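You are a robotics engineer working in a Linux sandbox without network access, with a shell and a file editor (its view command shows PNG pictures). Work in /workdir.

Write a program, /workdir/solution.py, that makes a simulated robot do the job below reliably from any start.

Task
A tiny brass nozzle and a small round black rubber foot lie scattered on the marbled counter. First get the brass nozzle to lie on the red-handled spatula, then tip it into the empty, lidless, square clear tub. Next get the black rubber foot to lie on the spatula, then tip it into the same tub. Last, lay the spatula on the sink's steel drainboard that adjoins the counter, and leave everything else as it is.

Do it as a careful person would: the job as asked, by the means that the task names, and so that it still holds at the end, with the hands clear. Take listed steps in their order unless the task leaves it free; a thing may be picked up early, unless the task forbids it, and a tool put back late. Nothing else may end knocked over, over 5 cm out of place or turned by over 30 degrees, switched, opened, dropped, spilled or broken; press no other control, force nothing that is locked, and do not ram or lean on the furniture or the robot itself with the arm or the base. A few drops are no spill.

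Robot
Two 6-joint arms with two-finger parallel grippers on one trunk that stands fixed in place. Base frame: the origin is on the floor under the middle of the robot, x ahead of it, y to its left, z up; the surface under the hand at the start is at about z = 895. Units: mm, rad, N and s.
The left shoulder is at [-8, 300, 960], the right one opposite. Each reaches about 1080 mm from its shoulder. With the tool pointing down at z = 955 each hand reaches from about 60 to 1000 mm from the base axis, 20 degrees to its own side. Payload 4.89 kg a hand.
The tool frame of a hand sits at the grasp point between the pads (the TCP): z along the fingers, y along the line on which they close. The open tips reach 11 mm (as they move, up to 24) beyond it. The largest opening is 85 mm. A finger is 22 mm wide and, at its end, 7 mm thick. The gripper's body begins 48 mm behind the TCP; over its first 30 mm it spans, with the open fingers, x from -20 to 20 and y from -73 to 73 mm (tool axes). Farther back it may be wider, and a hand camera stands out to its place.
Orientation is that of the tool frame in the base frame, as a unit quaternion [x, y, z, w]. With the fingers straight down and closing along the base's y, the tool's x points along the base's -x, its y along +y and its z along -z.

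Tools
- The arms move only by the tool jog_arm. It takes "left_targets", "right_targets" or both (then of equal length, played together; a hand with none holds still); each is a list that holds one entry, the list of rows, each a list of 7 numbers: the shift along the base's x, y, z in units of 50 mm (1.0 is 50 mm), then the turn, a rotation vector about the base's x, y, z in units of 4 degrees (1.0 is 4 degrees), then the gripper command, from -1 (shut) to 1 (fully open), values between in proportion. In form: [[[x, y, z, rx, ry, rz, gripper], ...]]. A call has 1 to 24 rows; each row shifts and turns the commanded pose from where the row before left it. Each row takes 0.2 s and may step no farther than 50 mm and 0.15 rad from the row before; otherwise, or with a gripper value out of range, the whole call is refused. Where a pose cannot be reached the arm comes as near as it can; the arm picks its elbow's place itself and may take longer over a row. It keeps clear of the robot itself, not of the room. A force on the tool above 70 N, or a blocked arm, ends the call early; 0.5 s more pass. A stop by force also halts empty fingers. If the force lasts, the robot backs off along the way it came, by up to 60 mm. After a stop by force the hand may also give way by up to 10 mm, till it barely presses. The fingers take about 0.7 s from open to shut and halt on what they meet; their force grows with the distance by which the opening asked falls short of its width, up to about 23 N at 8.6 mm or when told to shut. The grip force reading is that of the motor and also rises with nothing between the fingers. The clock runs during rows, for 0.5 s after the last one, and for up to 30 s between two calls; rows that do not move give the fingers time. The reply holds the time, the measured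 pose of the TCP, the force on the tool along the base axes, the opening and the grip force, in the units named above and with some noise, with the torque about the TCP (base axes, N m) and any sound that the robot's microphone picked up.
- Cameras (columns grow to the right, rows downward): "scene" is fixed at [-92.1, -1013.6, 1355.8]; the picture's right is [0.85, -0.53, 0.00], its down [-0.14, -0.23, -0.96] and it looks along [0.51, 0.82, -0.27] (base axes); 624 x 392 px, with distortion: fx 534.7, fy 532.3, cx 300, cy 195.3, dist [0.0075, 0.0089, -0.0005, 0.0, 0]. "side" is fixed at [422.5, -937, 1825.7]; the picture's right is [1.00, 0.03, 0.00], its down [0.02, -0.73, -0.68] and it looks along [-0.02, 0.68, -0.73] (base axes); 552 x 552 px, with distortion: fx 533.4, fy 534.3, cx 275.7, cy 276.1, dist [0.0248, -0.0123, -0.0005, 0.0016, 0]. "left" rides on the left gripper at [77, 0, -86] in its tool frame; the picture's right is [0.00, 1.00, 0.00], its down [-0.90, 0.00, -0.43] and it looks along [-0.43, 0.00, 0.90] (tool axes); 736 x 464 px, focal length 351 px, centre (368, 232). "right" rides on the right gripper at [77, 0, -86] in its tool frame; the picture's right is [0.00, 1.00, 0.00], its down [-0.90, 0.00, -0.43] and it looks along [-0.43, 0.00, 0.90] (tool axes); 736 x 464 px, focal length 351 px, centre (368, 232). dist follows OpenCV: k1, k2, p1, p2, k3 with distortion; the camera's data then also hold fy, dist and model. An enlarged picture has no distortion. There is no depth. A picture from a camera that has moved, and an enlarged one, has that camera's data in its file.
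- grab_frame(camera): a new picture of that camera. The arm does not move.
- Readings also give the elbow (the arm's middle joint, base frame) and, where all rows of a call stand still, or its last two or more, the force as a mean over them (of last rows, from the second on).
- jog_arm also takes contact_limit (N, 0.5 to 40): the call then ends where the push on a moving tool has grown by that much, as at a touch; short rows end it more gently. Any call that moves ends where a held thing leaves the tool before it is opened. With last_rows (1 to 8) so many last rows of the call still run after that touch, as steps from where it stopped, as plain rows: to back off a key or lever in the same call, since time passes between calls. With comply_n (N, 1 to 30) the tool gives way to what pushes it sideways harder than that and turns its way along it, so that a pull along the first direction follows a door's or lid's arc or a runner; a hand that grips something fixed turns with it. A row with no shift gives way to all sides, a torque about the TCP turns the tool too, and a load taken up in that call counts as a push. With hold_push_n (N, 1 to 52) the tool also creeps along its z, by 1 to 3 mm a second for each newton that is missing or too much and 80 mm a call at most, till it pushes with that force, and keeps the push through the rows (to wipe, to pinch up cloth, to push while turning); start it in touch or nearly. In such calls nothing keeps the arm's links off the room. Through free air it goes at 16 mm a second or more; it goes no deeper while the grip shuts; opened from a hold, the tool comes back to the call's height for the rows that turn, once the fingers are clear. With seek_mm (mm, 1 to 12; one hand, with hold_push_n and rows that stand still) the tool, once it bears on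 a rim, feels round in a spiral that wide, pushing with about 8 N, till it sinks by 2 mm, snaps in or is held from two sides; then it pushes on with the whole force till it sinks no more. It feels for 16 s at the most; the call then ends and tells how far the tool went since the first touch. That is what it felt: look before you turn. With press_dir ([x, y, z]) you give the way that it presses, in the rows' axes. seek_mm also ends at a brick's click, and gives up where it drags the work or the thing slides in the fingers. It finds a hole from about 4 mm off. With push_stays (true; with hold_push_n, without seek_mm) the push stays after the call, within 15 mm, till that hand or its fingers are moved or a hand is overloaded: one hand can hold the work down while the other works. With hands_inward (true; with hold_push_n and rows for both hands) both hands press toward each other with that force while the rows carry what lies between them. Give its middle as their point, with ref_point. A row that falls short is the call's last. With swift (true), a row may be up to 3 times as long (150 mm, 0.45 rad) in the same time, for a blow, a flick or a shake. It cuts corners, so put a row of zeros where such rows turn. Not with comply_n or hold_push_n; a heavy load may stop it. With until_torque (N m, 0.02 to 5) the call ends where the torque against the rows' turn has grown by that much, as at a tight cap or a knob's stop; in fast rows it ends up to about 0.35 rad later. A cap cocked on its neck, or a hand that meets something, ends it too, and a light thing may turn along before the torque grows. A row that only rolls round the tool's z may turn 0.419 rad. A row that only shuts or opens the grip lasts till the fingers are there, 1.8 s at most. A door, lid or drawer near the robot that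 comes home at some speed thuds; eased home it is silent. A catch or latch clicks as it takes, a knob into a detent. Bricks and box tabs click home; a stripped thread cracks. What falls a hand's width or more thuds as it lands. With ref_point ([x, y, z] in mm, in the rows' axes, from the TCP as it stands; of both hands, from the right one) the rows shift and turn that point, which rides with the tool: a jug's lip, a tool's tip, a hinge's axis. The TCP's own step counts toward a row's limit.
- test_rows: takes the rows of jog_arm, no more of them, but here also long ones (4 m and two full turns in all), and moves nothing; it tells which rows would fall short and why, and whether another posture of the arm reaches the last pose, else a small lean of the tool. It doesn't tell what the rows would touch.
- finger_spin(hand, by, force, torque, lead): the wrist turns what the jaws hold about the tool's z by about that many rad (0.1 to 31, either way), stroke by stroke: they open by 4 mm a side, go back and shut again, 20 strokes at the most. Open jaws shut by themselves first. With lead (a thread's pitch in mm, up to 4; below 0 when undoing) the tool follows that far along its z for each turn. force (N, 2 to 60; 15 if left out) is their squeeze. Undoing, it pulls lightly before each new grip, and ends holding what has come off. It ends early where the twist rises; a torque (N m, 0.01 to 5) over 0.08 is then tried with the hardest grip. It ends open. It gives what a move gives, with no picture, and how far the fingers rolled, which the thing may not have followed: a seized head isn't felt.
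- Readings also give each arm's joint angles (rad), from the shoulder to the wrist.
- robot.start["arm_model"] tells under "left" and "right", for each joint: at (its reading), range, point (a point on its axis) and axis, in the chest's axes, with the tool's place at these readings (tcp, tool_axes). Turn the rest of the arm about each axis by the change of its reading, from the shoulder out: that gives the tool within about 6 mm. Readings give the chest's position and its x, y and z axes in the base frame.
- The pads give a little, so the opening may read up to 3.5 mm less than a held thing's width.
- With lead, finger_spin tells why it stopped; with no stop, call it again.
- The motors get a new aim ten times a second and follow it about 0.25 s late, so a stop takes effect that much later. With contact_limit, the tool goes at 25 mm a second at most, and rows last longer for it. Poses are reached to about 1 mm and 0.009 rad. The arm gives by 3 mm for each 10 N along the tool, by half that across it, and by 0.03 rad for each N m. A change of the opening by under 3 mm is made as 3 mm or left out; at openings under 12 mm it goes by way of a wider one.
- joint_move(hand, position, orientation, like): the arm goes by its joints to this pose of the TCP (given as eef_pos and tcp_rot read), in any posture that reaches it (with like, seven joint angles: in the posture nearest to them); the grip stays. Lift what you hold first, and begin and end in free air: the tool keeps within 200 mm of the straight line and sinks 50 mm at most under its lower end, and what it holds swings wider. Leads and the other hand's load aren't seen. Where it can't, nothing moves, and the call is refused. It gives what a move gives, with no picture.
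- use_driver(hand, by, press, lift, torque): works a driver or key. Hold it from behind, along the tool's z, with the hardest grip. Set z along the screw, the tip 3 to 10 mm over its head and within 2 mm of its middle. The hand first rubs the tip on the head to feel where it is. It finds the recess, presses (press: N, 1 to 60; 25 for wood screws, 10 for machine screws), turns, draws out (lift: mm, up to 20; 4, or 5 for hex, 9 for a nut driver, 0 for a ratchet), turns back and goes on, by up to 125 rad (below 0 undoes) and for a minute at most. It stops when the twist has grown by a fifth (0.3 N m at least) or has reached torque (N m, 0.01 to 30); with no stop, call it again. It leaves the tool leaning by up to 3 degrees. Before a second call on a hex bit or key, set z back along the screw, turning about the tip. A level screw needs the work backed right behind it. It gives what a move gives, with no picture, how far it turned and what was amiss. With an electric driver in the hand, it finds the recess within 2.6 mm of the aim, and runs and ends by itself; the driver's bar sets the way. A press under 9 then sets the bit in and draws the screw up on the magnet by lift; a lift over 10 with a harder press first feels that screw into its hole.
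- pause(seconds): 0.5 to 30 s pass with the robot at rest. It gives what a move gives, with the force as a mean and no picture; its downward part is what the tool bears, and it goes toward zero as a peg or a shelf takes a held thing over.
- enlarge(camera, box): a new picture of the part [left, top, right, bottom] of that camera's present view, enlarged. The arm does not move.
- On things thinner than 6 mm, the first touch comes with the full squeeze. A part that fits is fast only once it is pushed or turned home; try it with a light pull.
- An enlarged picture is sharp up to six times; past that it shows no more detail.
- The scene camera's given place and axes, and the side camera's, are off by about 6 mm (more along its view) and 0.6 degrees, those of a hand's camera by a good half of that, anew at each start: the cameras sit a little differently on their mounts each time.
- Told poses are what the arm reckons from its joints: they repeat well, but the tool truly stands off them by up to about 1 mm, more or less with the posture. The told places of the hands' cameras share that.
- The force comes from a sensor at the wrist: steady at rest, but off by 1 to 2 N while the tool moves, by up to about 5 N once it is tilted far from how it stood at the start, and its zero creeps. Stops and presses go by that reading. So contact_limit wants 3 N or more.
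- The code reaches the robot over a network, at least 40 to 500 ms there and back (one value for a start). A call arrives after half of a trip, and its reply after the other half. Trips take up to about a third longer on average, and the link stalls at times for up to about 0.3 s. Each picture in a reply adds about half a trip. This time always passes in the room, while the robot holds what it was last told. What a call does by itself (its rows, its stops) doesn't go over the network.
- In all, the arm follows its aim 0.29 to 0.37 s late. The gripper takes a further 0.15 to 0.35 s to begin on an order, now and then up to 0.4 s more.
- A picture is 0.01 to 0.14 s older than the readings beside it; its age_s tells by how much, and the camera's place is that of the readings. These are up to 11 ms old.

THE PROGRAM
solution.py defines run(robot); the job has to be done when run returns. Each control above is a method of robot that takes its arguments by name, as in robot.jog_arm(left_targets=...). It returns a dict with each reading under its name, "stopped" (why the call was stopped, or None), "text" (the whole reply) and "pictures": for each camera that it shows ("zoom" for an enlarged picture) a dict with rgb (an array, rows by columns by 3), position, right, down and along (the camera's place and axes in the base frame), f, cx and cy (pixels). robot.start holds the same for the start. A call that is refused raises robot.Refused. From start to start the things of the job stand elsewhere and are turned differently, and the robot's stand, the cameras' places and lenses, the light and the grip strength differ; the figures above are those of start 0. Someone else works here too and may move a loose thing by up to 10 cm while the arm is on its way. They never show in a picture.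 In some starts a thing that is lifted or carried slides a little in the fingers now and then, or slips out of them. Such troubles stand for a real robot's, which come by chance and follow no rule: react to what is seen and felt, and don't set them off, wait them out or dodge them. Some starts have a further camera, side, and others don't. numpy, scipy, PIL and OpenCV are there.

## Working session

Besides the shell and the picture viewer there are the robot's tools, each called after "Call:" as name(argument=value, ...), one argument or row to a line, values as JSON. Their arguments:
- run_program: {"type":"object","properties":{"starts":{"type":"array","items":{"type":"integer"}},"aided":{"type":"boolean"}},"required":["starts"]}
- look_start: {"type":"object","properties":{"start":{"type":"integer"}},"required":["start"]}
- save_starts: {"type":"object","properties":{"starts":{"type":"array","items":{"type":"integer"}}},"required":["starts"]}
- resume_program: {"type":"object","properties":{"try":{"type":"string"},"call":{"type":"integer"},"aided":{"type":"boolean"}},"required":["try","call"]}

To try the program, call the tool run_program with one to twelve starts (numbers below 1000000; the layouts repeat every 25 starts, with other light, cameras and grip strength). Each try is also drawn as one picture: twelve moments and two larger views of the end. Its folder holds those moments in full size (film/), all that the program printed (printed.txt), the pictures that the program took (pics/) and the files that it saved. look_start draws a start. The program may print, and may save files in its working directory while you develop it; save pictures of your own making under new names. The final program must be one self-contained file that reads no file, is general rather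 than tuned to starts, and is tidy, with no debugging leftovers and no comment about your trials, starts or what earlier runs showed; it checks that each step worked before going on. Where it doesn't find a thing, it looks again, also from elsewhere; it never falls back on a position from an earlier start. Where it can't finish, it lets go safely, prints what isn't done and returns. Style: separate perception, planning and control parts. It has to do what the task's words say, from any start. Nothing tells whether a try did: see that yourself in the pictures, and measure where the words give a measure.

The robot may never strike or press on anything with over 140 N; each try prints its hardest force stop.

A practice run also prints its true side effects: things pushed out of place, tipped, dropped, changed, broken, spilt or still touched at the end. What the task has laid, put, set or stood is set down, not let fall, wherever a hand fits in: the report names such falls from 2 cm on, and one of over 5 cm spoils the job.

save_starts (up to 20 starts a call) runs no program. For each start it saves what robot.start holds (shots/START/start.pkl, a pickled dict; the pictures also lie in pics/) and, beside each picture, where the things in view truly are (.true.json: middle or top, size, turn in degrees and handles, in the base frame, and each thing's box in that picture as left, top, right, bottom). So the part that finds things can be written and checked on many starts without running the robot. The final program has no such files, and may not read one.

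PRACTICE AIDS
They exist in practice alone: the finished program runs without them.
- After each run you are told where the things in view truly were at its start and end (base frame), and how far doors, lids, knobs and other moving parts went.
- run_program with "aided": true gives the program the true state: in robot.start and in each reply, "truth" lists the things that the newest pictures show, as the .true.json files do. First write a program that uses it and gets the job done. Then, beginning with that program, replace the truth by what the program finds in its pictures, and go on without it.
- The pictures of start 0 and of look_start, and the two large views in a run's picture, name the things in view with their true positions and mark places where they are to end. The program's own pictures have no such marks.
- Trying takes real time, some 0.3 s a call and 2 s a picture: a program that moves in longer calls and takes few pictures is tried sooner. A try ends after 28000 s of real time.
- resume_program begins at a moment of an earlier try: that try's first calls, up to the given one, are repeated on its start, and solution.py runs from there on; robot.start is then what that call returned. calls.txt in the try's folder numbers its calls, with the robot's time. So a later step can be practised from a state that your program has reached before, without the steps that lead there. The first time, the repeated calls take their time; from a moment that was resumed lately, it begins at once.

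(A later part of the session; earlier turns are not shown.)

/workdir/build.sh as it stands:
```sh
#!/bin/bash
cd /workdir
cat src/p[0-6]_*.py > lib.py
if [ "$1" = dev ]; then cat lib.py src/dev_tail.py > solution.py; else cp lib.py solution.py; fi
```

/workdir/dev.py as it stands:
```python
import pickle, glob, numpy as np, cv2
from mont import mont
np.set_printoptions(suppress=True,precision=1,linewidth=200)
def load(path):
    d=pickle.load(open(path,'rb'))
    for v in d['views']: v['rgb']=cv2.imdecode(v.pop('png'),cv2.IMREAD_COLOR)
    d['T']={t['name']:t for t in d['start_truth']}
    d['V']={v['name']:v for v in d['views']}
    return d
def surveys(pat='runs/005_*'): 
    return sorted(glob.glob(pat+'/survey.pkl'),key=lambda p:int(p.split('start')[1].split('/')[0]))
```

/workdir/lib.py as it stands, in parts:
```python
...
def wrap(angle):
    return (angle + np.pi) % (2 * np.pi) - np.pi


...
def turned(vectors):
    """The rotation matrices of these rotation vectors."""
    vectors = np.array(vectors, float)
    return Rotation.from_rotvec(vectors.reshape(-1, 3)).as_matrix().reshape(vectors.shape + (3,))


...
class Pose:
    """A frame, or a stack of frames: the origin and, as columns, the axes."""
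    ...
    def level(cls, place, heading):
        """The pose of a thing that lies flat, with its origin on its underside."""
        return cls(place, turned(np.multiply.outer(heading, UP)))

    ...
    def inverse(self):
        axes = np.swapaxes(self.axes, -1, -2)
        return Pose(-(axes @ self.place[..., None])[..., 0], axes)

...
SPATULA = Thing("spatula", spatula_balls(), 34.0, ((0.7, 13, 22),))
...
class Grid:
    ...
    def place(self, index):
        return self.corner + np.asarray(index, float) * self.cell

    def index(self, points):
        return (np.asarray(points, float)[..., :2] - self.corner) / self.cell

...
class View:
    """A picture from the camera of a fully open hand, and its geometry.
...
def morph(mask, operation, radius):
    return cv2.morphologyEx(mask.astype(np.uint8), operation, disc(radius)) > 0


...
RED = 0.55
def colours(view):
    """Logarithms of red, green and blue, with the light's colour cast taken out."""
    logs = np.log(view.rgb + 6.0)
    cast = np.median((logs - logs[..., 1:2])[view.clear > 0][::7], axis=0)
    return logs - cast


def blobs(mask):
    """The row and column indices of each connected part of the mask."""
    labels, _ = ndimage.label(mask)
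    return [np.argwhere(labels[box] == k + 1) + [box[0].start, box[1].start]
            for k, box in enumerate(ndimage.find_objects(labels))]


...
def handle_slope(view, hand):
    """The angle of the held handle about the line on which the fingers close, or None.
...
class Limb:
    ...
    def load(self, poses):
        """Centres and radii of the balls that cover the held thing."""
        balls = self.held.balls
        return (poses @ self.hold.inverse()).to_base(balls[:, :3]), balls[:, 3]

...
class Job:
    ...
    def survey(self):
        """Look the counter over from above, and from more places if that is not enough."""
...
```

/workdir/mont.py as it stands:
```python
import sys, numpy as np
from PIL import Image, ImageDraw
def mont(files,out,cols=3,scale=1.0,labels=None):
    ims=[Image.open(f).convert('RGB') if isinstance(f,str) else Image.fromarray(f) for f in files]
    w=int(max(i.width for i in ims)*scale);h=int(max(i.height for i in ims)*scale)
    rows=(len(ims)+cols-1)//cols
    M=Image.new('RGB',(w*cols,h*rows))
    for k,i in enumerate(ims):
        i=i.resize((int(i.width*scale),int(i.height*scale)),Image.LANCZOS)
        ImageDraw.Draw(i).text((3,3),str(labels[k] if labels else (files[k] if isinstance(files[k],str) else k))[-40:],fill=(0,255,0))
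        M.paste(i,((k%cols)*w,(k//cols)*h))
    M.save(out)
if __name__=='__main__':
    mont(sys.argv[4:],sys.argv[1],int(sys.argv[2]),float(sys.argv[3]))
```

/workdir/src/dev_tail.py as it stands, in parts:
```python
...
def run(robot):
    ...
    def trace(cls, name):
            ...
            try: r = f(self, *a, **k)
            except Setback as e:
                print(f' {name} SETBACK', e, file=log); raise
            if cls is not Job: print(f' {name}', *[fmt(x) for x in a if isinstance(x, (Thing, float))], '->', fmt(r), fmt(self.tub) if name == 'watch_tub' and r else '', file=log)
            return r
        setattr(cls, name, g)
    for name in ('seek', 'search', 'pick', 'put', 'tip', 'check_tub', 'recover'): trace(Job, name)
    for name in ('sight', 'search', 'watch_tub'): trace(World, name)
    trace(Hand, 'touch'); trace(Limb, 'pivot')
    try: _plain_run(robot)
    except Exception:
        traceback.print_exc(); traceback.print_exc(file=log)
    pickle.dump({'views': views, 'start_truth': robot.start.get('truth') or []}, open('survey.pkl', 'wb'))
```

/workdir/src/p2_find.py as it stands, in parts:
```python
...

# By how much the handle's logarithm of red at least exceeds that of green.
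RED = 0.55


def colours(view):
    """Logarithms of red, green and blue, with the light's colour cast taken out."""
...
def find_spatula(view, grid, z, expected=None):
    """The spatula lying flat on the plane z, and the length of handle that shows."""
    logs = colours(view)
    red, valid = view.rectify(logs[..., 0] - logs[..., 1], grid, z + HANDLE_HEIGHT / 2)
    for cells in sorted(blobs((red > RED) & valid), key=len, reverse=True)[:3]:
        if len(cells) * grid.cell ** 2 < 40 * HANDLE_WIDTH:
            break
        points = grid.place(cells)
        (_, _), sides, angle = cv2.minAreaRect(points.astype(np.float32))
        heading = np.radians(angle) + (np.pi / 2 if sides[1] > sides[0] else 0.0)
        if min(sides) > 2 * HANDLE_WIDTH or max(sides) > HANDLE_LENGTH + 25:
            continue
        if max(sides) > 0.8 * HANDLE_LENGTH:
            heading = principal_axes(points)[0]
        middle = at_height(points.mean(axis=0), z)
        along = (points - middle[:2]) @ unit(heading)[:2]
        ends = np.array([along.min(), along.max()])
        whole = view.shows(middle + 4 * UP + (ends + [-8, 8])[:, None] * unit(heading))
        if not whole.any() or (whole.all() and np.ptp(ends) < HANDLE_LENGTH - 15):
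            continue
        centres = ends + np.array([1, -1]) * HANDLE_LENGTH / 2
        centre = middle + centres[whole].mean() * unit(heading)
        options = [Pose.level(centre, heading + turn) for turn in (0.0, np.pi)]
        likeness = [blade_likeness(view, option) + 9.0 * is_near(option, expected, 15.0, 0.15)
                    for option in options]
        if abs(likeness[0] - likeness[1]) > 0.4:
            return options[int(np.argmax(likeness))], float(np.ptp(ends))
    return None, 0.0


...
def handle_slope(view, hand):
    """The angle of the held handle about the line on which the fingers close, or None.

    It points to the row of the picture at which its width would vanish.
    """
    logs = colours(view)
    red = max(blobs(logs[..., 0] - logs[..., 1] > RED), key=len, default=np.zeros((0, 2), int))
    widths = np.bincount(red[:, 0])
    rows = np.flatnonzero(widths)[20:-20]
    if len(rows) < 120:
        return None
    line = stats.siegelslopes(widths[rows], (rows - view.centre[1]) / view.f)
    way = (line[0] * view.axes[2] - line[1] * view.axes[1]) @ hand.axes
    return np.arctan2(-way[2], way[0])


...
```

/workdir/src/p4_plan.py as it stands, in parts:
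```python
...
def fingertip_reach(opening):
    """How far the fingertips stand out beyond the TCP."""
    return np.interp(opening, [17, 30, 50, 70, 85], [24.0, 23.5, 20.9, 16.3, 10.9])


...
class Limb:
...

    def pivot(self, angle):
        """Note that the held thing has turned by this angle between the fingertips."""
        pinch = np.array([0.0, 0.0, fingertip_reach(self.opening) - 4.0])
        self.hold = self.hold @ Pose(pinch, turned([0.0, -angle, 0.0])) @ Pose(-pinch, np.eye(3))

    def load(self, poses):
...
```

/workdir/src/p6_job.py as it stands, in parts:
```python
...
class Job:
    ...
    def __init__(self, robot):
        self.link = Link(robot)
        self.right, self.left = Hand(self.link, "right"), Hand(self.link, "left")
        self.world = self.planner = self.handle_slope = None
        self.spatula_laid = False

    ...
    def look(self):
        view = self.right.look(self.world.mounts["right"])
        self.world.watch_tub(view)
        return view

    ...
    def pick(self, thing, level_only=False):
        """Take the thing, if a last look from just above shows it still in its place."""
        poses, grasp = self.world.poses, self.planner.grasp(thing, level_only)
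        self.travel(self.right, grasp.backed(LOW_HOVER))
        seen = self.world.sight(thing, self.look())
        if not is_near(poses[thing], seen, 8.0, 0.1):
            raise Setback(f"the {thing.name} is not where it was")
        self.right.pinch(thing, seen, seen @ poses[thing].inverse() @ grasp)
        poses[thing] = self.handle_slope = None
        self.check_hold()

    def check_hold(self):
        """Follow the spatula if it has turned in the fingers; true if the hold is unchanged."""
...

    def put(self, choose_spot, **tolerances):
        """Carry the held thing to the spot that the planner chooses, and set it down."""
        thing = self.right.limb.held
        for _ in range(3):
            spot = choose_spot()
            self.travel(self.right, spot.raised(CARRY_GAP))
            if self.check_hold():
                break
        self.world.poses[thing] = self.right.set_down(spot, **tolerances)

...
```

Call:
run_program(
  starts=[13,14,18,21,22,23,24,27,33,37,38,54],
  aided=true,
)

```text
start 13: the program ran to its end; ended at 346 s after 184 calls; force stops 0; side effects: none; picture: runs/012_start13/film.png
truly, at the start (base frame, mm): spray jet middle [348.0, -83.0, 906.0], turned -46.0 degrees; rubber spatula middle [316.0, -198.0, 899.0], turned 15.0 degrees; small clear tub middle [613.0, -171.0, 957.0], turned -56.0 degrees; rubber foot middle [463.0, -105.0, 902.0], turned -38.0 degrees; clean side drainboard top [530.0, 442.0, 872.0], turned 180.0 degrees
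truly, at the end (base frame, mm): spray jet middle [603.0, -174.0, 907.0], turned -72.0 degrees; rubber spatula middle [432.0, 414.0, 876.0], turned 80.0 degrees; small clear tub middle [613.0, -171.0, 957.0], turned -56.0 degrees; rubber foot middle [618.0, -115.0, 906.0], turned -19.0 degrees; clean side drainboard top [530.0, 442.0, 872.0], turned 180.0 degrees
truly, parts that move: capped wall faucet cold handle turns from 0 (shut) to 90 (open) degrees: 0 at the start, 0 to 0 on the way, 0 at the end; capped wall faucet hot handle turns from 0 (shut) to 90 (open) degrees: 0 at the start, 0 to 0 on the way, 0 at the end
Looking again: the brass nozzle slipped out of the fingers.
Both parts are in the tub and the spatula lies on the drainboard.

start 14: the program ran to its end; ended at 276 s after 132 calls; force stops 0; side effects: none; picture: runs/012_start14/film.png
truly, at the start (base frame, mm): spray jet middle [510.0, -175.0, 906.0], turned -141.0 degrees; rubber spatula middle [364.0, -354.0, 899.0], turned -68.0 degrees; small clear tub middle [647.0, -483.0, 957.0], turned 29.0 degrees; rubber foot middle [671.0, 43.0, 902.0], turned 49.0 degrees; clean side drainboard top [530.0, 442.0, 872.0], turned -180.0 degrees; capped wall faucet cold handle middle [794.0, -337.0, 1305.0], turned to 0.0 degrees (shut 0.0, open 90.0); capped wall faucet hot handle middle [794.0, -103.0, 1305.0], turned to 0.0 degrees (shut 0.0, open 90.0)
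truly, at the end (base frame, mm): spray jet middle [661.0, -473.0, 910.0], turned 158.0 degrees; rubber spatula middle [542.0, 300.0, 876.0], turned 0.0 degrees; small clear tub middle [647.0, -483.0, 957.0], turned 29.0 degrees; rubber foot middle [606.0, -479.0, 906.0], turned 1.0 degrees; clean side drainboard top [530.0, 442.0, 872.0], turned -180.0 degrees
truly, parts that move: capped wall faucet cold handle turns from 0 (shut) to 90 (open) degrees: 0 at the start, 0 to 0 on the way, 0 at the end; capped wall faucet hot handle turns from 0 (shut) to 90 (open) degrees: 0 at the start, 0 to 0 on the way, 0 at the end
Both parts are in the tub and the spatula lies on the drainboard.

start 18: the program ran to its end; ended at 242 s after 133 calls; force stops 0; side effects: none; picture: runs/012_start18/film.png
truly, at the start (base frame, mm): spray jet middle [458.0, -200.0, 906.0], turned 67.0 degrees; rubber spatula middle [548.0, -316.0, 899.0], turned 28.0 degrees; small clear tub middle [734.0, -63.0, 957.0], turned 94.0 degrees; rubber foot middle [415.0, -54.0, 902.0], turned -1.0 degrees; clean side drainboard top [530.0, 492.0, 872.0], turned 180.0 degrees
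truly, at the end (base frame, mm): spray jet middle [727.0, -29.0, 910.0], turned 82.0 degrees; rubber spatula middle [507.0, 319.0, 876.0], turned 0.0 degrees; small clear tub middle [734.0, -63.0, 957.0], turned 94.0 degrees; rubber foot middle [708.0, -93.0, 910.0], turned -156.0 degrees; clean side drainboard top [530.0, 492.0, 872.0], turned 180.0 degrees
truly, parts that move: capped wall faucet hot handle turns from 0 (shut) to 90 (open) degrees: 0 at the start, 0 to 0 on the way, 0 at the end; capped wall faucet cold handle turns from 0 (shut) to 90 (open) degrees: 0 at the start, 0 to 0 on the way, 0 at the end
Both parts are in the tub and the spatula lies on the drainboard.

start 21: the program ran to its end; ended at 284 s after 152 calls; force stops 0; side effects: none; picture: runs/012_start21/film.png
truly, at the start (base frame, mm): spray jet middle [407.0, -90.0, 906.0], turned -136.0 degrees; rubber spatula middle [578.0, -122.0, 899.0], turned 30.0 degrees; small clear tub middle [486.0, -480.0, 957.0], turned -16.0 degrees; rubber foot middle [597.0, 66.0, 902.0], turned -29.0 degrees; clean side drainboard top [530.0, 442.0, 872.0], turned 180.0 degrees; capped wall faucet cold handle middle [794.0, -337.0, 1305.0], turned to 0.0 degrees (shut 0.0, open 90.0); capped wall faucet hot handle middle [794.0, -104.0, 1305.0], turned to 0.0 degrees (shut 0.0, open 90.0)
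truly, at the end (base frame, mm): spray jet middle [463.0, -495.0, 907.0], turned -99.0 degrees; rubber spatula middle [541.0, 311.0, 876.0], turned 20.0 degrees; small clear tub middle [486.0, -480.0, 957.0], turned -16.0 degrees; rubber foot middle [535.0, -476.0, 910.0], turned -26.0 degrees; clean side drainboard top [530.0, 442.0, 872.0], turned 180.0 degrees
truly, parts that move: capped wall faucet cold handle turns from 0 (shut) to 90 (open) degrees: 0 at the start, 0 to 0 on the way, 0 at the end; capped wall faucet hot handle turns from 0 (shut) to 90 (open) degrees: 0 at the start, 0 to 0 on the way, 0 at the end
Looking again: the rubber foot is not where it was.
Looking again: the spatula slipped out of the fingers.
Both parts are in the tub and the spatula lies on the drainboard.

start 22: the program ran to its end; ended at 269 s after 145 calls; force stops 0; side effects: none; picture: runs/012_start22/film.png
truly, at the start (base frame, mm): spray jet middle [411.0, -118.0, 906.0], turned -95.0 degrees; rubber spatula middle [643.0, -26.0, 899.0], turned 68.0 degrees; small clear tub middle [706.0, -328.0, 957.0], turned 91.0 degrees; rubber foot middle [655.0, -205.0, 902.0], turned -18.0 degrees; clean side drainboard top [530.0, 442.0, 872.0], turned 180.0 degrees; capped wall faucet hot handle middle [794.0, -104.0, 1305.0], turned to 0.0 degrees (shut 0.0, open 90.0); capped wall faucet cold handle middle [794.0, -337.0, 1305.0], turned to 0.0 degrees (shut 0.0, open 90.0)
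truly, at the end (base frame, mm): spray jet middle [712.0, -279.0, 907.0], turned 108.0 degrees; rubber spatula middle [541.0, 292.0, 876.0], turned 0.0 degrees; small clear tub middle [706.0, -329.0, 957.0], turned 91.0 degrees; rubber foot middle [705.0, -362.0, 906.0], turned 11.0 degrees; clean side drainboard top [530.0, 442.0, 872.0], turned 180.0 degrees
truly, parts that move: capped wall faucet hot handle turns from 0 (shut) to 90 (open) degrees: 0 at the start, 0 to 0 on the way, 0 at the end; capped wall faucet cold handle turns from 0 (shut) to 90 (open) degrees: 0 at the start, 0 to 0 on the way, 0 at the end
Both parts are in the tub and the spatula lies on the drainboard.

start 23: the program ran to its end; ended at 293 s after 132 calls; force stops 0; side effects: none; picture: runs/012_start23/film.png
truly, at the start (base frame, mm): spray jet middle [539.0, -254.0, 906.0], turned -129.0 degrees; rubber spatula middle [415.0, -119.0, 899.0], turned 91.0 degrees; small clear tub middle [530.0, -513.0, 957.0], turned 61.0 degrees; rubber foot middle [694.0, 24.0, 902.0], turned 71.0 degrees; clean side drainboard top [530.0, 442.0, 872.0], turned -180.0 degrees; capped wall faucet cold handle middle [794.0, -337.0, 1305.0], turned to 0.0 degrees (shut 0.0, open 90.0)
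truly, at the end (base frame, mm): spray jet middle [539.0, -492.0, 907.0], turned 33.0 degrees; rubber spatula middle [474.0, 362.0, 876.0], turned 60.0 degrees; small clear tub middle [530.0, -513.0, 957.0], turned 61.0 degrees; rubber foot middle [562.0, -502.0, 906.0], turned -80.0 degrees; clean side drainboard top [530.0, 442.0, 872.0], turned -180.0 degrees
truly, parts that move: capped wall faucet cold handle turns from 0 (shut) to 90 (open) degrees: 0 at the start, 0 to 0 on the way, 0 at the end; capped wall faucet hot handle turns from 0 (shut) to 90 (open) degrees: 0 at the start, 0 to 0 on the way, 0 at the end
Both parts are in the tub and the spatula lies on the drainboard.

start 24: the program ran to its end; ended at 311 s after 160 calls; force stops 0; side effects: none; picture: runs/012_start24/film.png
truly, at the start (base frame, mm): spray jet middle [270.0, -147.0, 906.0], turned -65.0 degrees; rubber spatula middle [753.0, -199.0, 899.0], turned -115.0 degrees; small clear tub middle [567.0, -346.0, 957.0], turned 76.0 degrees; rubber foot middle [554.0, -105.0, 902.0], turned -141.0 degrees; clean side drainboard top [530.0, 442.0, 872.0], turned -180.0 degrees; capped wall faucet cold handle middle [794.0, -337.0, 1305.0], turned to 0.0 degrees (shut 0.0, open 90.0); capped wall faucet hot handle middle [794.0, -103.0, 1305.0], turned to 0.0 degrees (shut 0.0, open 90.0)
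truly, at the end (base frame, mm): spray jet middle [562.0, -308.0, 907.0], turned 109.0 degrees; rubber spatula middle [540.0, 296.0, 876.0], turned 0.0 degrees; small clear tub middle [567.0, -346.0, 957.0], turned 76.0 degrees; rubber foot middle [538.0, -346.0, 906.0], turned -138.0 degrees; clean side drainboard top [530.0, 442.0, 872.0], turned -180.0 degrees
truly, parts that move: capped wall faucet cold handle turns from 0 (shut) to 90 (open) degrees: 0 at the start, 0 to 0 on the way, 0 at the end; capped wall faucet hot handle turns from 0 (shut) to 90 (open) degrees: 0 at the start, 0 to 0 on the way, 0 at the end
Looking again: the rubber foot slipped out of the fingers.
Both parts are in the tub and the spatula lies on the drainboard.

start 27: the program ran to its end; ended at 292 s after 135 calls; force stops 0; side effects: none; picture: runs/012_start27/film.png
truly, at the start (base frame, mm): spray jet middle [374.0, -95.0, 906.0], turned 80.0 degrees; rubber spatula middle [555.0, -141.0, 899.0], turned -136.0 degrees; small clear tub middle [618.0, -397.0, 957.0], turned 21.0 degrees; rubber foot middle [708.0, -139.0, 902.0], turned -131.0 degrees; clean side drainboard top [530.0, 442.0, 872.0], turned 180.0 degrees
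truly, at the end (base frame, mm): spray jet middle [659.0, -422.0, 907.0], turned 88.0 degrees; rubber spatula middle [529.0, 292.0, 876.0], turned 0.0 degrees; small clear tub middle [618.0, -397.0, 957.0], turned 21.0 degrees; rubber foot middle [626.0, -435.0, 907.0], turned 127.0 degrees; clean side drainboard top [530.0, 442.0, 872.0], turned 180.0 degrees
truly, parts that move: capped wall faucet cold handle turns from 0 (shut) to 90 (open) degrees: 0 at the start, 0 to 0 on the way, 0 at the end; capped wall faucet hot handle turns from 0 (shut) to 90 (open) degrees: 0 at the start, 0 to 0 on the way, 0 at the end
Both parts are in the tub and the spatula lies on the drainboard.

start 33: the program ran to its end; ended at 293 s after 147 calls; force stops 0; side effects: none; picture: runs/012_start33/film.png
truly, at the start (base frame, mm): spray jet middle [539.0, -1.0, 906.0], turned -168.0 degrees; rubber spatula middle [553.0, -283.0, 899.0], turned 177.0 degrees; small clear tub middle [493.0, -502.0, 957.0], turned 133.0 degrees; rubber foot middle [451.0, -184.0, 902.0], turned -59.0 degrees; clean side drainboard top [530.0, 442.0, 872.0], turned -180.0 degrees; capped wall faucet cold handle middle [794.0, -337.0, 1305.0], turned to 0.0 degrees (shut 0.0, open 90.0); capped wall faucet hot handle middle [794.0, -103.0, 1305.0], turned to 0.0 degrees (shut 0.0, open 90.0)
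truly, at the end (base frame, mm): spray jet middle [457.0, -494.0, 907.0], turned 54.0 degrees; rubber spatula middle [540.0, 301.0, 876.0], turned 0.0 degrees; small clear tub middle [493.0, -502.0, 957.0], turned 133.0 degrees; rubber foot middle [516.0, -542.0, 906.0], turned -122.0 degrees; clean side drainboard top [530.0, 442.0, 872.0], turned -180.0 degrees
truly, parts that move: capped wall faucet cold handle turns from 0 (shut) to 90 (open) degrees: 0 at the start, 0 to 0 on the way, 0 at the end; capped wall faucet hot handle turns from 0 (shut) to 90 (open) degrees: 0 at the start, 0 to 0 on the way, 0 at the end
Looking again: the spatula slipped out of the fingers.
Both parts are in the tub and the spatula lies on the drainboard.

start 37: the program ran to its end; ended at 286 s after 141 calls; force stops 0; side effects: none; picture: runs/012_start37/film.png
truly, at the start (base frame, mm): spray jet middle [388.0, -169.0, 906.0], turned 6.0 degrees; rubber spatula middle [440.0, -338.0, 899.0], turned 19.0 degrees; small clear tub middle [695.0, -300.0, 957.0], turned -148.0 degrees; rubber foot middle [706.0, -69.0, 902.0], turned 99.0 degrees; clean side drainboard top [530.0, 442.0, 872.0], turned -180.0 degrees; capped wall faucet hot handle middle [794.0, -103.0, 1305.0], turned to 0.0 degrees (shut 0.0, open 90.0)
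truly, at the end (base frame, mm): spray jet middle [683.0, -344.0, 910.0], turned 31.0 degrees; rubber spatula middle [559.0, 308.0, 876.0], turned 20.0 degrees; small clear tub middle [695.0, -300.0, 957.0], turned -148.0 degrees; rubber foot middle [709.0, -259.0, 906.0], turned 79.0 degrees; clean side drainboard top [530.0, 442.0, 872.0], turned -180.0 degrees
truly, parts that move: capped wall faucet hot handle turns from 0 (shut) to 90 (open) degrees: 0 at the start, 0 to 0 on the way, 0 at the end; capped wall faucet cold handle turns from 0 (shut) to 90 (open) degrees: 0 at the start, 0 to 0 on the way, 0 at the end
Looking again: the brass nozzle is not where it was.
Both parts are in the tub and the spatula lies on the drainboard.

start 38: the program ran to its end; ended at 293 s after 158 calls; force stops 0; side effects: none; picture: runs/012_start38/film.png
truly, at the start (base frame, mm): spray jet middle [348.0, -83.0, 906.0], turned -46.0 degrees; rubber spatula middle [316.0, -198.0, 899.0], turned 15.0 degrees; small clear tub middle [613.0, -171.0, 957.0], turned -56.0 degrees; rubber foot middle [463.0, -105.0, 902.0], turned -38.0 degrees; clean side drainboard top [530.0, 442.0, 872.0], turned 180.0 degrees; capped wall faucet cold handle middle [794.0, -337.0, 1305.0], turned to 0.0 degrees (shut 0.0, open 90.0); capped wall faucet hot handle middle [794.0, -104.0, 1305.0], turned to 0.0 degrees (shut 0.0, open 90.0)
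truly, at the end (base frame, mm): spray jet middle [585.0, -201.0, 907.0], turned -161.0 degrees; rubber spatula middle [507.0, 345.0, 876.0], turned 40.0 degrees; small clear tub middle [613.0, -171.0, 957.0], turned -56.0 degrees; rubber foot middle [607.0, -196.0, 910.0], turned -158.0 degrees; clean side drainboard top [530.0, 442.0, 872.0], turned 180.0 degrees
truly, parts that move: capped wall faucet cold handle turns from 0 (shut) to 90 (open) degrees: 0 at the start, 0 to 0 on the way, 0 at the end; capped wall faucet hot handle turns from 0 (shut) to 90 (open) degrees: 0 at the start, 0 to 0 on the way, 0 at the end
Looking again: the brass nozzle is not where it was.
Both parts are in the tub and the spatula lies on the drainboard.

start 54: the program ran to its end; ended at 300 s after 150 calls; force stops 0; side effects: none; picture: runs/012_start54/film.png
truly, at the start (base frame, mm): spray jet middle [517.0, -128.0, 906.0], turned 123.0 degrees; rubber spatula middle [637.0, -65.0, 899.0], turned -74.0 degrees; small clear tub middle [665.0, -432.0, 957.0], turned -129.0 degrees; rubber foot middle [304.0, -85.0, 902.0], turned -51.0 degrees; clean side drainboard top [530.0, 442.0, 872.0], turned 180.0 degrees
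truly, at the end (base frame, mm): spray jet middle [661.0, -379.0, 910.0], turned 40.0 degrees; rubber spatula middle [533.0, 300.0, 876.0], turned 1.0 degrees; small clear tub middle [665.0, -433.0, 957.0], turned -129.0 degrees; rubber foot middle [657.0, -462.0, 906.0], turned -47.0 degrees; clean side drainboard top [530.0, 442.0, 872.0], turned 180.0 degrees
truly, parts that move: capped wall faucet cold handle turns from 0 (shut) to 90 (open) degrees: 0 at the start, 0 to 0 on the way, 0 at the end; capped wall faucet hot handle turns from 0 (shut) to 90 (open) degrees: 0 at the start, 0 to 0 on the way, 0 at the end
Looking again: the spatula slipped out of the fingers.
Both parts are in the tub and the spatula lies on the drainboard.
```

```bash
cd /workdir && cat > slips.py <<'E'
import glob,re,sys
for f in sorted(glob.glob(sys.argv[1]+'/log.txt')):
    L=open(f).read().splitlines(); t0=None; out=[]; ctx=''
    for i,l in enumerate(L):
        m=re.match(r'\s+#(\d+) (\S+) (\w+) ([rl])(\d+) \[([^\]]*)\] \[([^\]]*)\] w(\S+)',l)
        if re.match(r'(put|tip|check_tub|pick)',l): ctx=l.strip()
        if m and m[4]=='r' and m[3]=='jog_':
            w=float(m[8])
            if 'left the tool' in l: out.append(f"SLIP#{m[1]} +{float(m[2])-t0:.1f}s at[{' '.join(m[6].split())}] in '{ctx}'")
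            if w>31: t0=None
            elif t0 is None and w>4: t0=float(m[2])
        if l.startswith(' pivot'): out.append('pivot %.1f'%(float(l.split()[1])*57.3))
        if 'SETBACK' in l and 'slipped' not in l and (not out or out[-1]!=l.split('SETBACK')[1][:50]): out.append(l.split('SETBACK')[1][:50])
    tilts=sorted({int(x.split()[-1]) for l in L for x in re.findall(r'S\[([^\]]*)\]',l) if 1<int(x.split()[-1])<25})
    if out or tilts: print(f.split('/')[1],*out[:8],'tilts',tilts,sep='; ')
E
python3 slips.py 'runs/0[01][289]_*'
```

```text
008_start10;  the brass nozzle is not where it was; tilts; []
008_start11;  stopped in row 17 (right hand): the arm was block;  stopped in row 10 (right hand): the arm was block;  stopped in row 1 (right hand): the arm was blocke;  stopped in row 2 (right hand): the arm was blocke;  stopped in row 1 (right hand): the arm was blocke; tilts; []
008_start12; SLIP#112 +3.7s at[431.3 -413.3 954.1] in 'put [518.  292.5 896.4] -159.8'; tilts; [2, 3, 4, 6]
008_start13;  stopped in row 10 (right hand): the arm was block;  stopped in row 4 (right hand): the arm was blocke; tilts; []
008_start2;  stopped in row 13 (left hand): the arm was blocke; SLIP#143 +3.7s at[541.8 -50.3 952.4] in 'put [498.5 304.1 895.4] -179.9'; tilts; [2, 5]
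008_start3; tilts; [2]
008_start4; SLIP#103 +27.0s at[594.6 -250.9 1071.5] in 'put [ 546.  -235.7  921. ] 60.4'; tilts; [3, 4, 5]
008_start6;  the brass nozzle is not where it was;  the tub does not stay in its place; tilts; []
008_start7;  stopped in row 7 (right hand): the arm was blocke;  stopped in row 2 (right hand): the arm was blocke;  stopped in row 7 (right hand): the arm was blocke; tilts; []
008_start8; SLIP#49 +1.5s at[548.3 -20.5 959.4] in 'put [ 621.4 -154.6  938.7] -74.7'; SLIP#78 +3.4s at[625.8 -241.5 1043.3] in 'pick spatula'; SLIP#129 +1.4s at[582.6 -252.5 961.] in 'pick spatula'; SLIP#148 +2.2s at[593.9 -245.9 986.5] in 'pick spatula';  there is no room to take the brass nozzle; tilts; [3]
008_start9;  the spatula is not where it was; tilts; []
009_start11; SLIP#64 +1.7s at[419.1 -219.2 959.6] in 'pick spatula'; tilts; [2, 3, 5, 6]
009_start13; SLIP#49 +3.8s at[407.3 -254.9 973.6] in 'put [ 455.1 -270.9  939.4] 150.0'; tilts; [3, 4, 5, 8, 9, 10]
009_start14;  the rubber foot is nowhere to be seen; tilts; []
009_start18;  the rubber foot can't be made out; tilts; []
009_start8; tilts; [2, 3, 5]
012_start13; SLIP#51 +2.1s at[335.1 -162.4 965.5] in 'put blade_spot'; pivot 2.3; pivot 3.7; pivot 4.9; tilts; [2, 3, 5]
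012_start18; pivot -3.0; pivot 3.3; pivot -2.8; tilts; [3]
012_start21;  the rubber foot is not where it was; SLIP#129 +2.9s at[393.3 -213.6 955.2] in 'put drainboard_spot'; tilts; []
012_start24; pivot 3.4; pivot 6.0; SLIP#97 +4.8s at[383.8 -289.4 966.7] in 'put blade_spot'; tilts; [2, 4, 6]
012_start33; SLIP#37 +7.8s at[623.6 -289.3 938.7] in 'put free_spot'; pivot 3.7; pivot 3.6; tilts; [2, 3, 6]
012_start37;  the brass nozzle is not where it was; pivot 5.1; pivot 6.8; pivot 3.2; tilts; [3, 4, 5]
012_start38;  the brass nozzle is not where it was; tilts; []
012_start54; SLIP#96 +1.9s at[582.7 -193.2 1002.2] in 'pick spatula'; tilts; []
```

View /workdir/runs/012_start21/film.png

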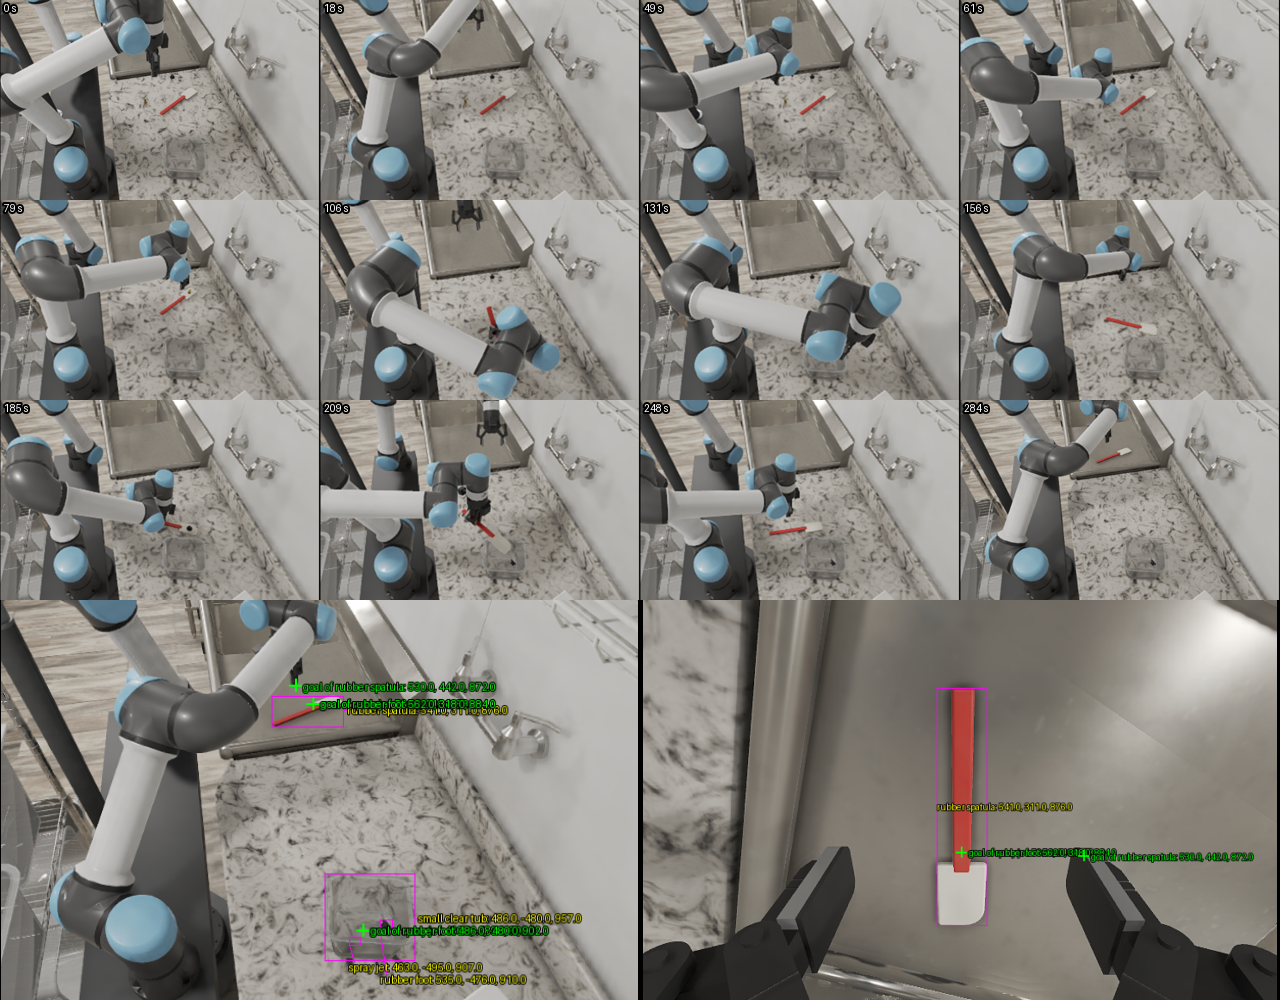

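```bash
cd /workdir && cat > t_slope.py <<'E'
import sys,re
from dev import *
from lib import *
for path in surveys(sys.argv[1]):
    d=load(path); L=open(path.replace('survey.pkl','log.txt')).read(); out=[]
    for m in re.finditer(r'#(\d+) \S+ grab r0 \[[^\]]*\] \[([^\]]*)\] w(1\d\.\d)',L):
        v=d['V'][int(m[1])]; hand=Pose(*v['tcp']); s=handle_slope(View(v,'right',v['tcp'][1],v['mount']),hand)
        S=v['truth']['S']; way=Pose.level(np.zeros(3),np.radians(S[3])).axes@turned([0,np.radians(S[4]),0])[:,0]@hand.axes
        t=wrap(2*np.arctan2(-way[2],way[0]))/2
        out.append(f"{'|' if hand.place[2]<925 else ''}{np.degrees(wrap(2*(s-t))/2):.1f}" if s is not None else 'None')
    print(path.split('/')[1],*out)
E
python3 t_slope.py 'runs/012_*'; sed -n '/#33 /,/#40 /p' runs/012_start33/log.txt | cut -c1-200
```

```text
012_start13 |0.3 1.4 |1.9 1.2 1.3 1.9 1.2 |0.8 2.2 0.0 -0.2 -0.5 |1.6 6.5 -2.5
012_start14 |1.6 1.9 2.2 1.9 |1.2 1.7 2.0 1.6 |1.0 1.9
012_start18 |1.8 1.6 2.1 3.5 |4.5 1.2 1.5 1.5 5.1 5.3 |4.8 1.9 1.6
012_start21 |1.5 1.5 1.4 1.4 |1.7 1.5 1.6 1.7 |1.3 |1.1 1.4
012_start22 |2.5 2.5 |2.4 2.0 1.7 1.9 |1.9 1.9 1.9 1.4 |1.1 1.1
012_start23 |3.1 2.1 2.4 2.2 |1.8 1.0 1.3 2.2 |2.1 0.8
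012_start24 |-1.3 -1.2 |1.8 0.7 1.3 1.6 2.1 |2.4 2.2 1.8 0.8 |1.8 2.3
012_start27 |1.2 0.6 0.2 1.2 |1.3 1.3 1.3 1.6 |1.3 1.9
012_start33 |1.6 2.4 |4.0 1.7 1.6 1.9 |1.5 1.9 1.7 1.8 1.5 |1.1 1.8
012_start37 |1.7 2.5 2.2 2.0 |1.0 2.3 2.4 4.7 -1.4 |1.5 1.9 0.4
012_start38 |1.6 1.6 |2.0 1.0 1.3 1.0 |1.1 1.9 2.0 1.0 |1.8 0.7
012_start54 |1.7 1.3 1.4 1.7 |1.8 |1.8 1.6 1.5 2.0 |1.7 1.6
  #33 66.1 jog_ r1 [ 604.2 -285.1  922.4] [-3  0  0] w17.9 F[0.2, -0.2, -0.3] M[0.01, 0.01, 0.01]  |  
  #34 66.1 grab r0 [ 604.2 -285.1  922.4] [-3  0  0] w17.9 F M  |  
put free_spot
  #35 71.6 jog_ r19 [ 623.8 -290.4  957.2] [-90   0   0] w17.9 F[0.2, 0.4, -1.0] M[-0.12, 0.02, 0.0]  | S[ 624 -239  935   90    0] 
  #36 71.6 grab r0 [ 623.8 -290.4  957.2] [-90   0   0] w17.9 F M  |  
  #37 73.9 jog_ r24 [ 623.6 -289.3  938.7] [-90   0   0] w0.0 F[0.5, -0.7, -0.6] M[0.08, 0.07, 0.02] stopped in row 8 (right hand): the held thing left the tool; the commanded pose is now the measured
 touch SETBACK the spatula slipped out of the fingers
 put SETBACK the spatula slipped out of the fingers
recover
  #38 75.2 jog_ r1 [ 623.7 -289.3  938.4] [-90   0   0] w39.9 F[0.6, 0.0, -0.8] M[0.0, 0.08, 0.02]  |  
  #39 76.2 jog_ r1 [ 623.  -289.7  970.7] [-90   0   0] w39.9 F[0.9, 0.5, -0.1] M[-0.08, 0.12, 0.0]  |  
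  #40 78.0 jog_ r1 [ 623.  -289.2  970.7] [-90   0   0] w85.1 F[1.6, -0.1, -0.7] M[0.0, 0.22, 0.0]  |  
```

```bash
cd /workdir && python3 - <<'E'
import re
from dev import *
from lib import *
ims=[];labs=[]
for s,idx in ((18,(0,3,4,5,8,10)),(33,(2,)),(24,(0,)),(13,(13,14)),(37,(7,8))):
    d=load(f'runs/012_start{s}/survey.pkl'); L=open(f'runs/012_start{s}/log.txt').read()
    ms=list(re.finditer(r'#(\d+) \S+ grab r0 \[[^\]]*\] \[([^\]]*)\] w(1\d\.\d)',L))
    for i in idx:
        v=d['V'][int(ms[i][1])]; view=View(v,'right',v['tcp'][1],v['mount']); logs=colours(view); m=logs[...,0]-logs[...,1]>RED
        im=v['rgb'].copy(); im[m&~morph(m,cv2.MORPH_ERODE,1)]=(0,255,0)
        ims.append(im[:,308:428]); labs.append(f"{s}#{ms[i][1]} {np.degrees(handle_slope(view,Pose(*v['tcp']))):.1f} t{v['truth']['S'][4]:.0f}")
mont(ims,'tmp/a.png',12,1.1,labs)
E
```

```text
(no output)
```

View /workdir/tmp/a.png

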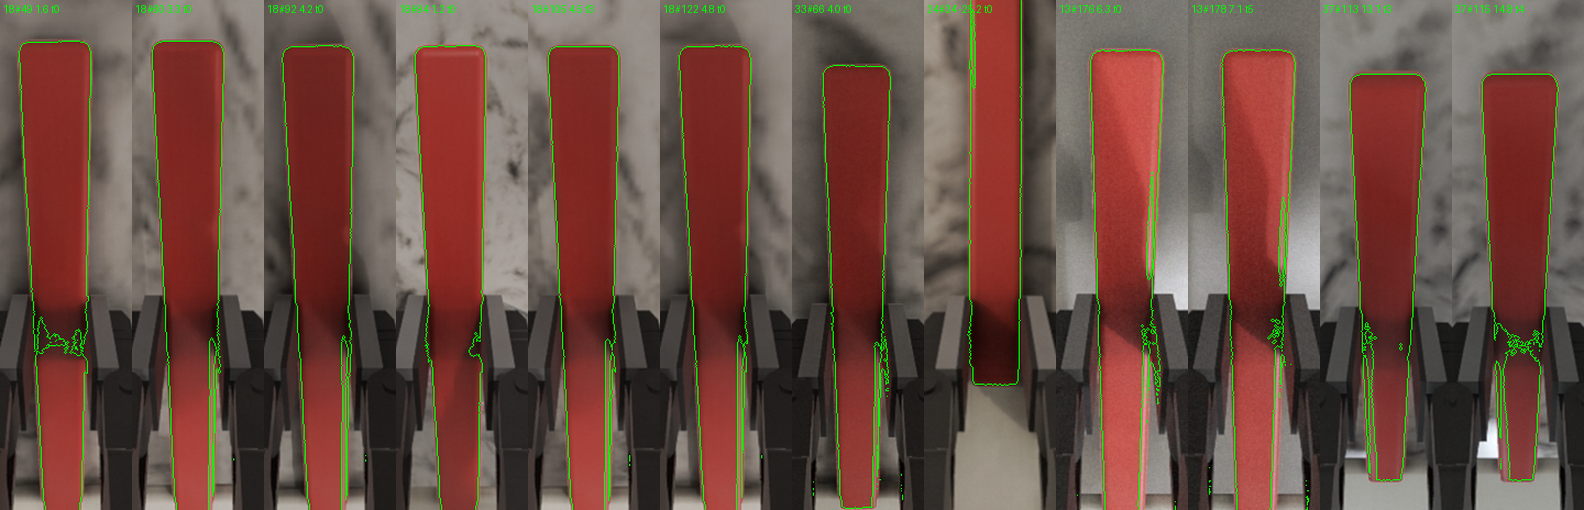

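```bash
cd /workdir && cat > t_slope2.py <<'E'
import sys,re
from dev import *
from lib import *
data=[]
for path in surveys('runs/012_*'):
    d=load(path); L=open(path.replace('survey.pkl','log.txt')).read()
    for m in re.finditer(r'#(\d+) \S+ grab r0 \[[^\]]*\] \[([^\]]*)\] w(1\d\.\d)',L):
        v=d['V'][int(m[1])]; hand=Pose(*v['tcp']); view=View(v,'right',v['tcp'][1],v['mount'])
        S=v['truth']['S']; way=Pose.level(np.zeros(3),np.radians(S[3])).axes@turned([0,np.radians(S[4]),0])[:,0]@hand.axes
        data.append((view,hand,wrap(2*np.arctan2(-way[2],way[0]))/2,f"{path.split('start')[1].split('/')[0]}#{m[1]}"))
def slope(view,hand,thr,ext,last):
    logs = colours(view)
    mask=morph(logs[..., 0] - logs[..., 1] > thr,cv2.MORPH_OPEN,2)
    red = max(blobs(mask), key=len)
    m=np.zeros(mask.shape,bool); m[tuple(red.T)]=True
    widths = (m.shape[1]-m[:,::-1].argmax(1)-m.argmax(1))*m.any(1) if ext else m.sum(1)
    rows = np.flatnonzero(widths)[20:-20]; rows=rows[rows<last]
    line = stats.siegelslopes(widths[rows], (rows - view.centre[1]) / view.f)
    way = (line[0] * view.axes[2] - line[1] * view.axes[1]) @ hand.axes
    return np.arctan2(-way[2], way[0])
for thr in (0.25,0.35,0.45):
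  for ext in (0,1):
    for last in (265,464):
        e=np.degrees([wrap(2*(slope(v,h,thr,ext,last)-t))/2 for v,h,t,_ in data]); r=e-np.median(e)
        print(thr,ext,last,np.median(e).round(1),np.percentile(np.abs(r),[50,90]).round(1),[(data[i][3],round(float(r[i]),1)) for i in np.argsort(-np.abs(r))[:6]])
E
python3 t_slope2.py
```

```text
0.25 0 265 -0.1 [0.8 1.9] [('37#115', -6.5), ('13#178', -5.7), ('24#126', -5.6), ('38#34', 3.6), ('33#66', 3.3), ('21#102', 2.9)]
0.25 0 464 -0.7 [0.6 1.5] [('13#178', -8.2), ('37#115', -6.7), ('13#34', -2.9), ('23#51', -2.8), ('37#102', -2.4), ('38#34', -2.1)]
0.25 1 265 -0.1 [0.8 1.9] [('37#115', -6.5), ('13#178', -5.7), ('24#126', -5.6), ('38#34', 3.6), ('33#66', 3.3), ('21#102', 2.9)]
0.25 1 464 -0.7 [0.6 1.6] [('13#178', -8.2), ('37#115', -6.7), ('13#34', -2.9), ('23#51', -2.8), ('37#102', -2.4), ('38#34', -2.1)]
0.35 0 265 0.4 [0.6 1.7] [('24#126', -6.7), ('37#115', -6.3), ('13#178', -6.1), ('38#34', 4.4), ('13#34', 3.5), ('13#134', 3.0)]
0.35 0 464 0.1 [0.4 1.2] [('37#115', -6.2), ('13#178', -5.9), ('38#121', -2.1), ('13#145', -1.8), ('13#176', 1.7), ('38#34', -1.6)]
0.35 1 265 0.4 [0.6 1.7] [('24#126', -6.7), ('13#178', -6.4), ('37#115', -6.3), ('38#34', 4.4), ('13#34', 3.5), ('13#134', 3.0)]
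0.35 1 464 0.1 [0.5 1.2] [('37#115', -6.2), ('13#178', -6.1), ('38#121', -2.1), ('13#145', -1.8), ('38#34', -1.7), ('23#51', -1.6)]
0.45 0 265 0.6 [0.5 1.4] [('23#126', 7.0), ('37#115', -5.6), ('13#178', -5.2), ('38#34', 4.3), ('13#176', 4.2), ('13#134', 2.3)]
0.45 0 464 1.1 [0.3 1. ] [('37#115', -5.6), ('13#178', -4.2), ('13#176', 3.1), ('18#107', 2.4), ('24#34', -2.4), ('24#37', -2.2)]
0.45 1 265 0.6 [0.5 1.4] [('13#178', -5.7), ('37#115', -5.7), ('38#34', 4.3), ('23#126', 3.9), ('13#176', 2.8), ('24#126', -2.4)]
0.45 1 464 1.0 [0.3 1.1] [('37#115', -5.7), ('13#178', -4.2), ('18#107', 2.5), ('24#34', -2.4), ('24#37', -2.2), ('13#176', 2.1)]
```

```bash
cd /workdir && python3 - <<'E'
def sub(p,a,b):
    s=open(p).read(); assert s.count(a)==1,(p,a,s.count(a)); open(p,'w').write(s.replace(a,b))
sub('src/p2_find.py','''    red = max(blobs(logs[..., 0] - logs[..., 1] > RED), key=len, default=np.zeros((0, 2), int))
    widths = np.bincount(red[:, 0])
''','''    red = morph(logs[..., 0] - logs[..., 1] > 0.35, cv2.MORPH_OPEN, 2)
    widths = np.bincount(max(blobs(red), key=len, default=np.zeros((0, 2), int))[:, 0])
''')
sub('src/p2_find.py','''# By how much the handle's logarithm of red at least exceeds that of green.
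RED = 0.55


''','')
sub('src/p2_find.py','(red > RED)','(red > 0.55)')
sub('src/p4_plan.py','''    def pivot(self, angle):
        """Note that the held thing has turned by this angle between the fingertips."""
        pinch = np.array([0.0, 0.0, fingertip_reach(self.opening) - 4.0])
        self.hold = self.hold @ Pose(pinch, turned([0.0, -angle, 0.0])) @ Pose(-pinch, np.eye(3))
''','''    def note_slope(self, slope):
        """Correct the hold if the held thing has turned between the fingertips; true if so."""
        way = self.hold.inverse().axes[:, 0]
        angle = wrap(2 * (slope - np.arctan2(-way[2], way[0]))) / 2
        if abs(angle) < 0.05:
            return False
        pinch = np.array([0.0, 0.0, fingertip_reach(self.opening) - 4.0])
        self.hold = self.hold @ Pose(pinch, turned([0.0, -angle, 0.0])) @ Pose(-pinch, np.eye(3))
        return True
''')
sub('src/p6_job.py','self.world = self.planner = self.handle_slope = None','self.world = self.planner = None')
s=open('src/p6_job.py').read()
a=s.index('        poses[thing] = self.handle_slope = None'); b=s.index('    def put(self')
s=s[:a]+'''        poses[thing] = None

    def has_slid(self):
        """Whether the spatula has turned in the fingers since it was last looked at."""
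        limb = self.right.limb
        if limb.held is not SPATULA:
            return False
        slope = handle_slope(self.right.look(self.world.mounts["right"]), limb.pose)
        return slope is not None and limb.note_slope(slope)

'''+s[b:]
s=s.replace('if self.check_hold():','if not self.has_slid():').replace('self.check_hold()','self.has_slid()')
open('src/p6_job.py','w').write(s)
sub('src/dev_tail.py',"trace(Limb, 'pivot')","trace(Limb, 'note_slope')")
sub('slips.py',"if l.startswith(' pivot'): out.append('pivot %.1f'%(float(l.split()[1])*57.3))","if l.startswith(' note_slope') and 'True' in l: out.append('slope %.1f'%(float(l.split()[1])*57.3))")
E
./build.sh dev; grep -n "has_slid" -B2 -A2 src/p6_job.py | sed -n 1,60p
```

```text
96-        poses[thing] = None
97-
98:    def has_slid(self):
99-        """Whether the spatula has turned in the fingers since it was last looked at."""
100-        limb = self.right.limb
--
110-            spot = choose_spot()
111-            self.travel(self.right, spot.raised(CARRY_GAP))
112:            if not self.has_slid():
113-                break
114-        self.world.poses[thing] = self.right.set_down(spot, **tolerances)
--
132-            tub, tipping = self.world.tub, self.planner.tipping()
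133-            self.travel(self.right, hand_pose(tipping[0]))
134:            if not self.has_slid():
135-                self.check_tub(tipping)
136-                if self.world.tub is tub:
--
144-        self.right.follow(tipping[::-1][::3] + tipping[:1])
145-        self.travel(self.left, LEFT_REST)
146:        self.has_slid()
147-        self.put(self.planner.free_spot)
148-
```

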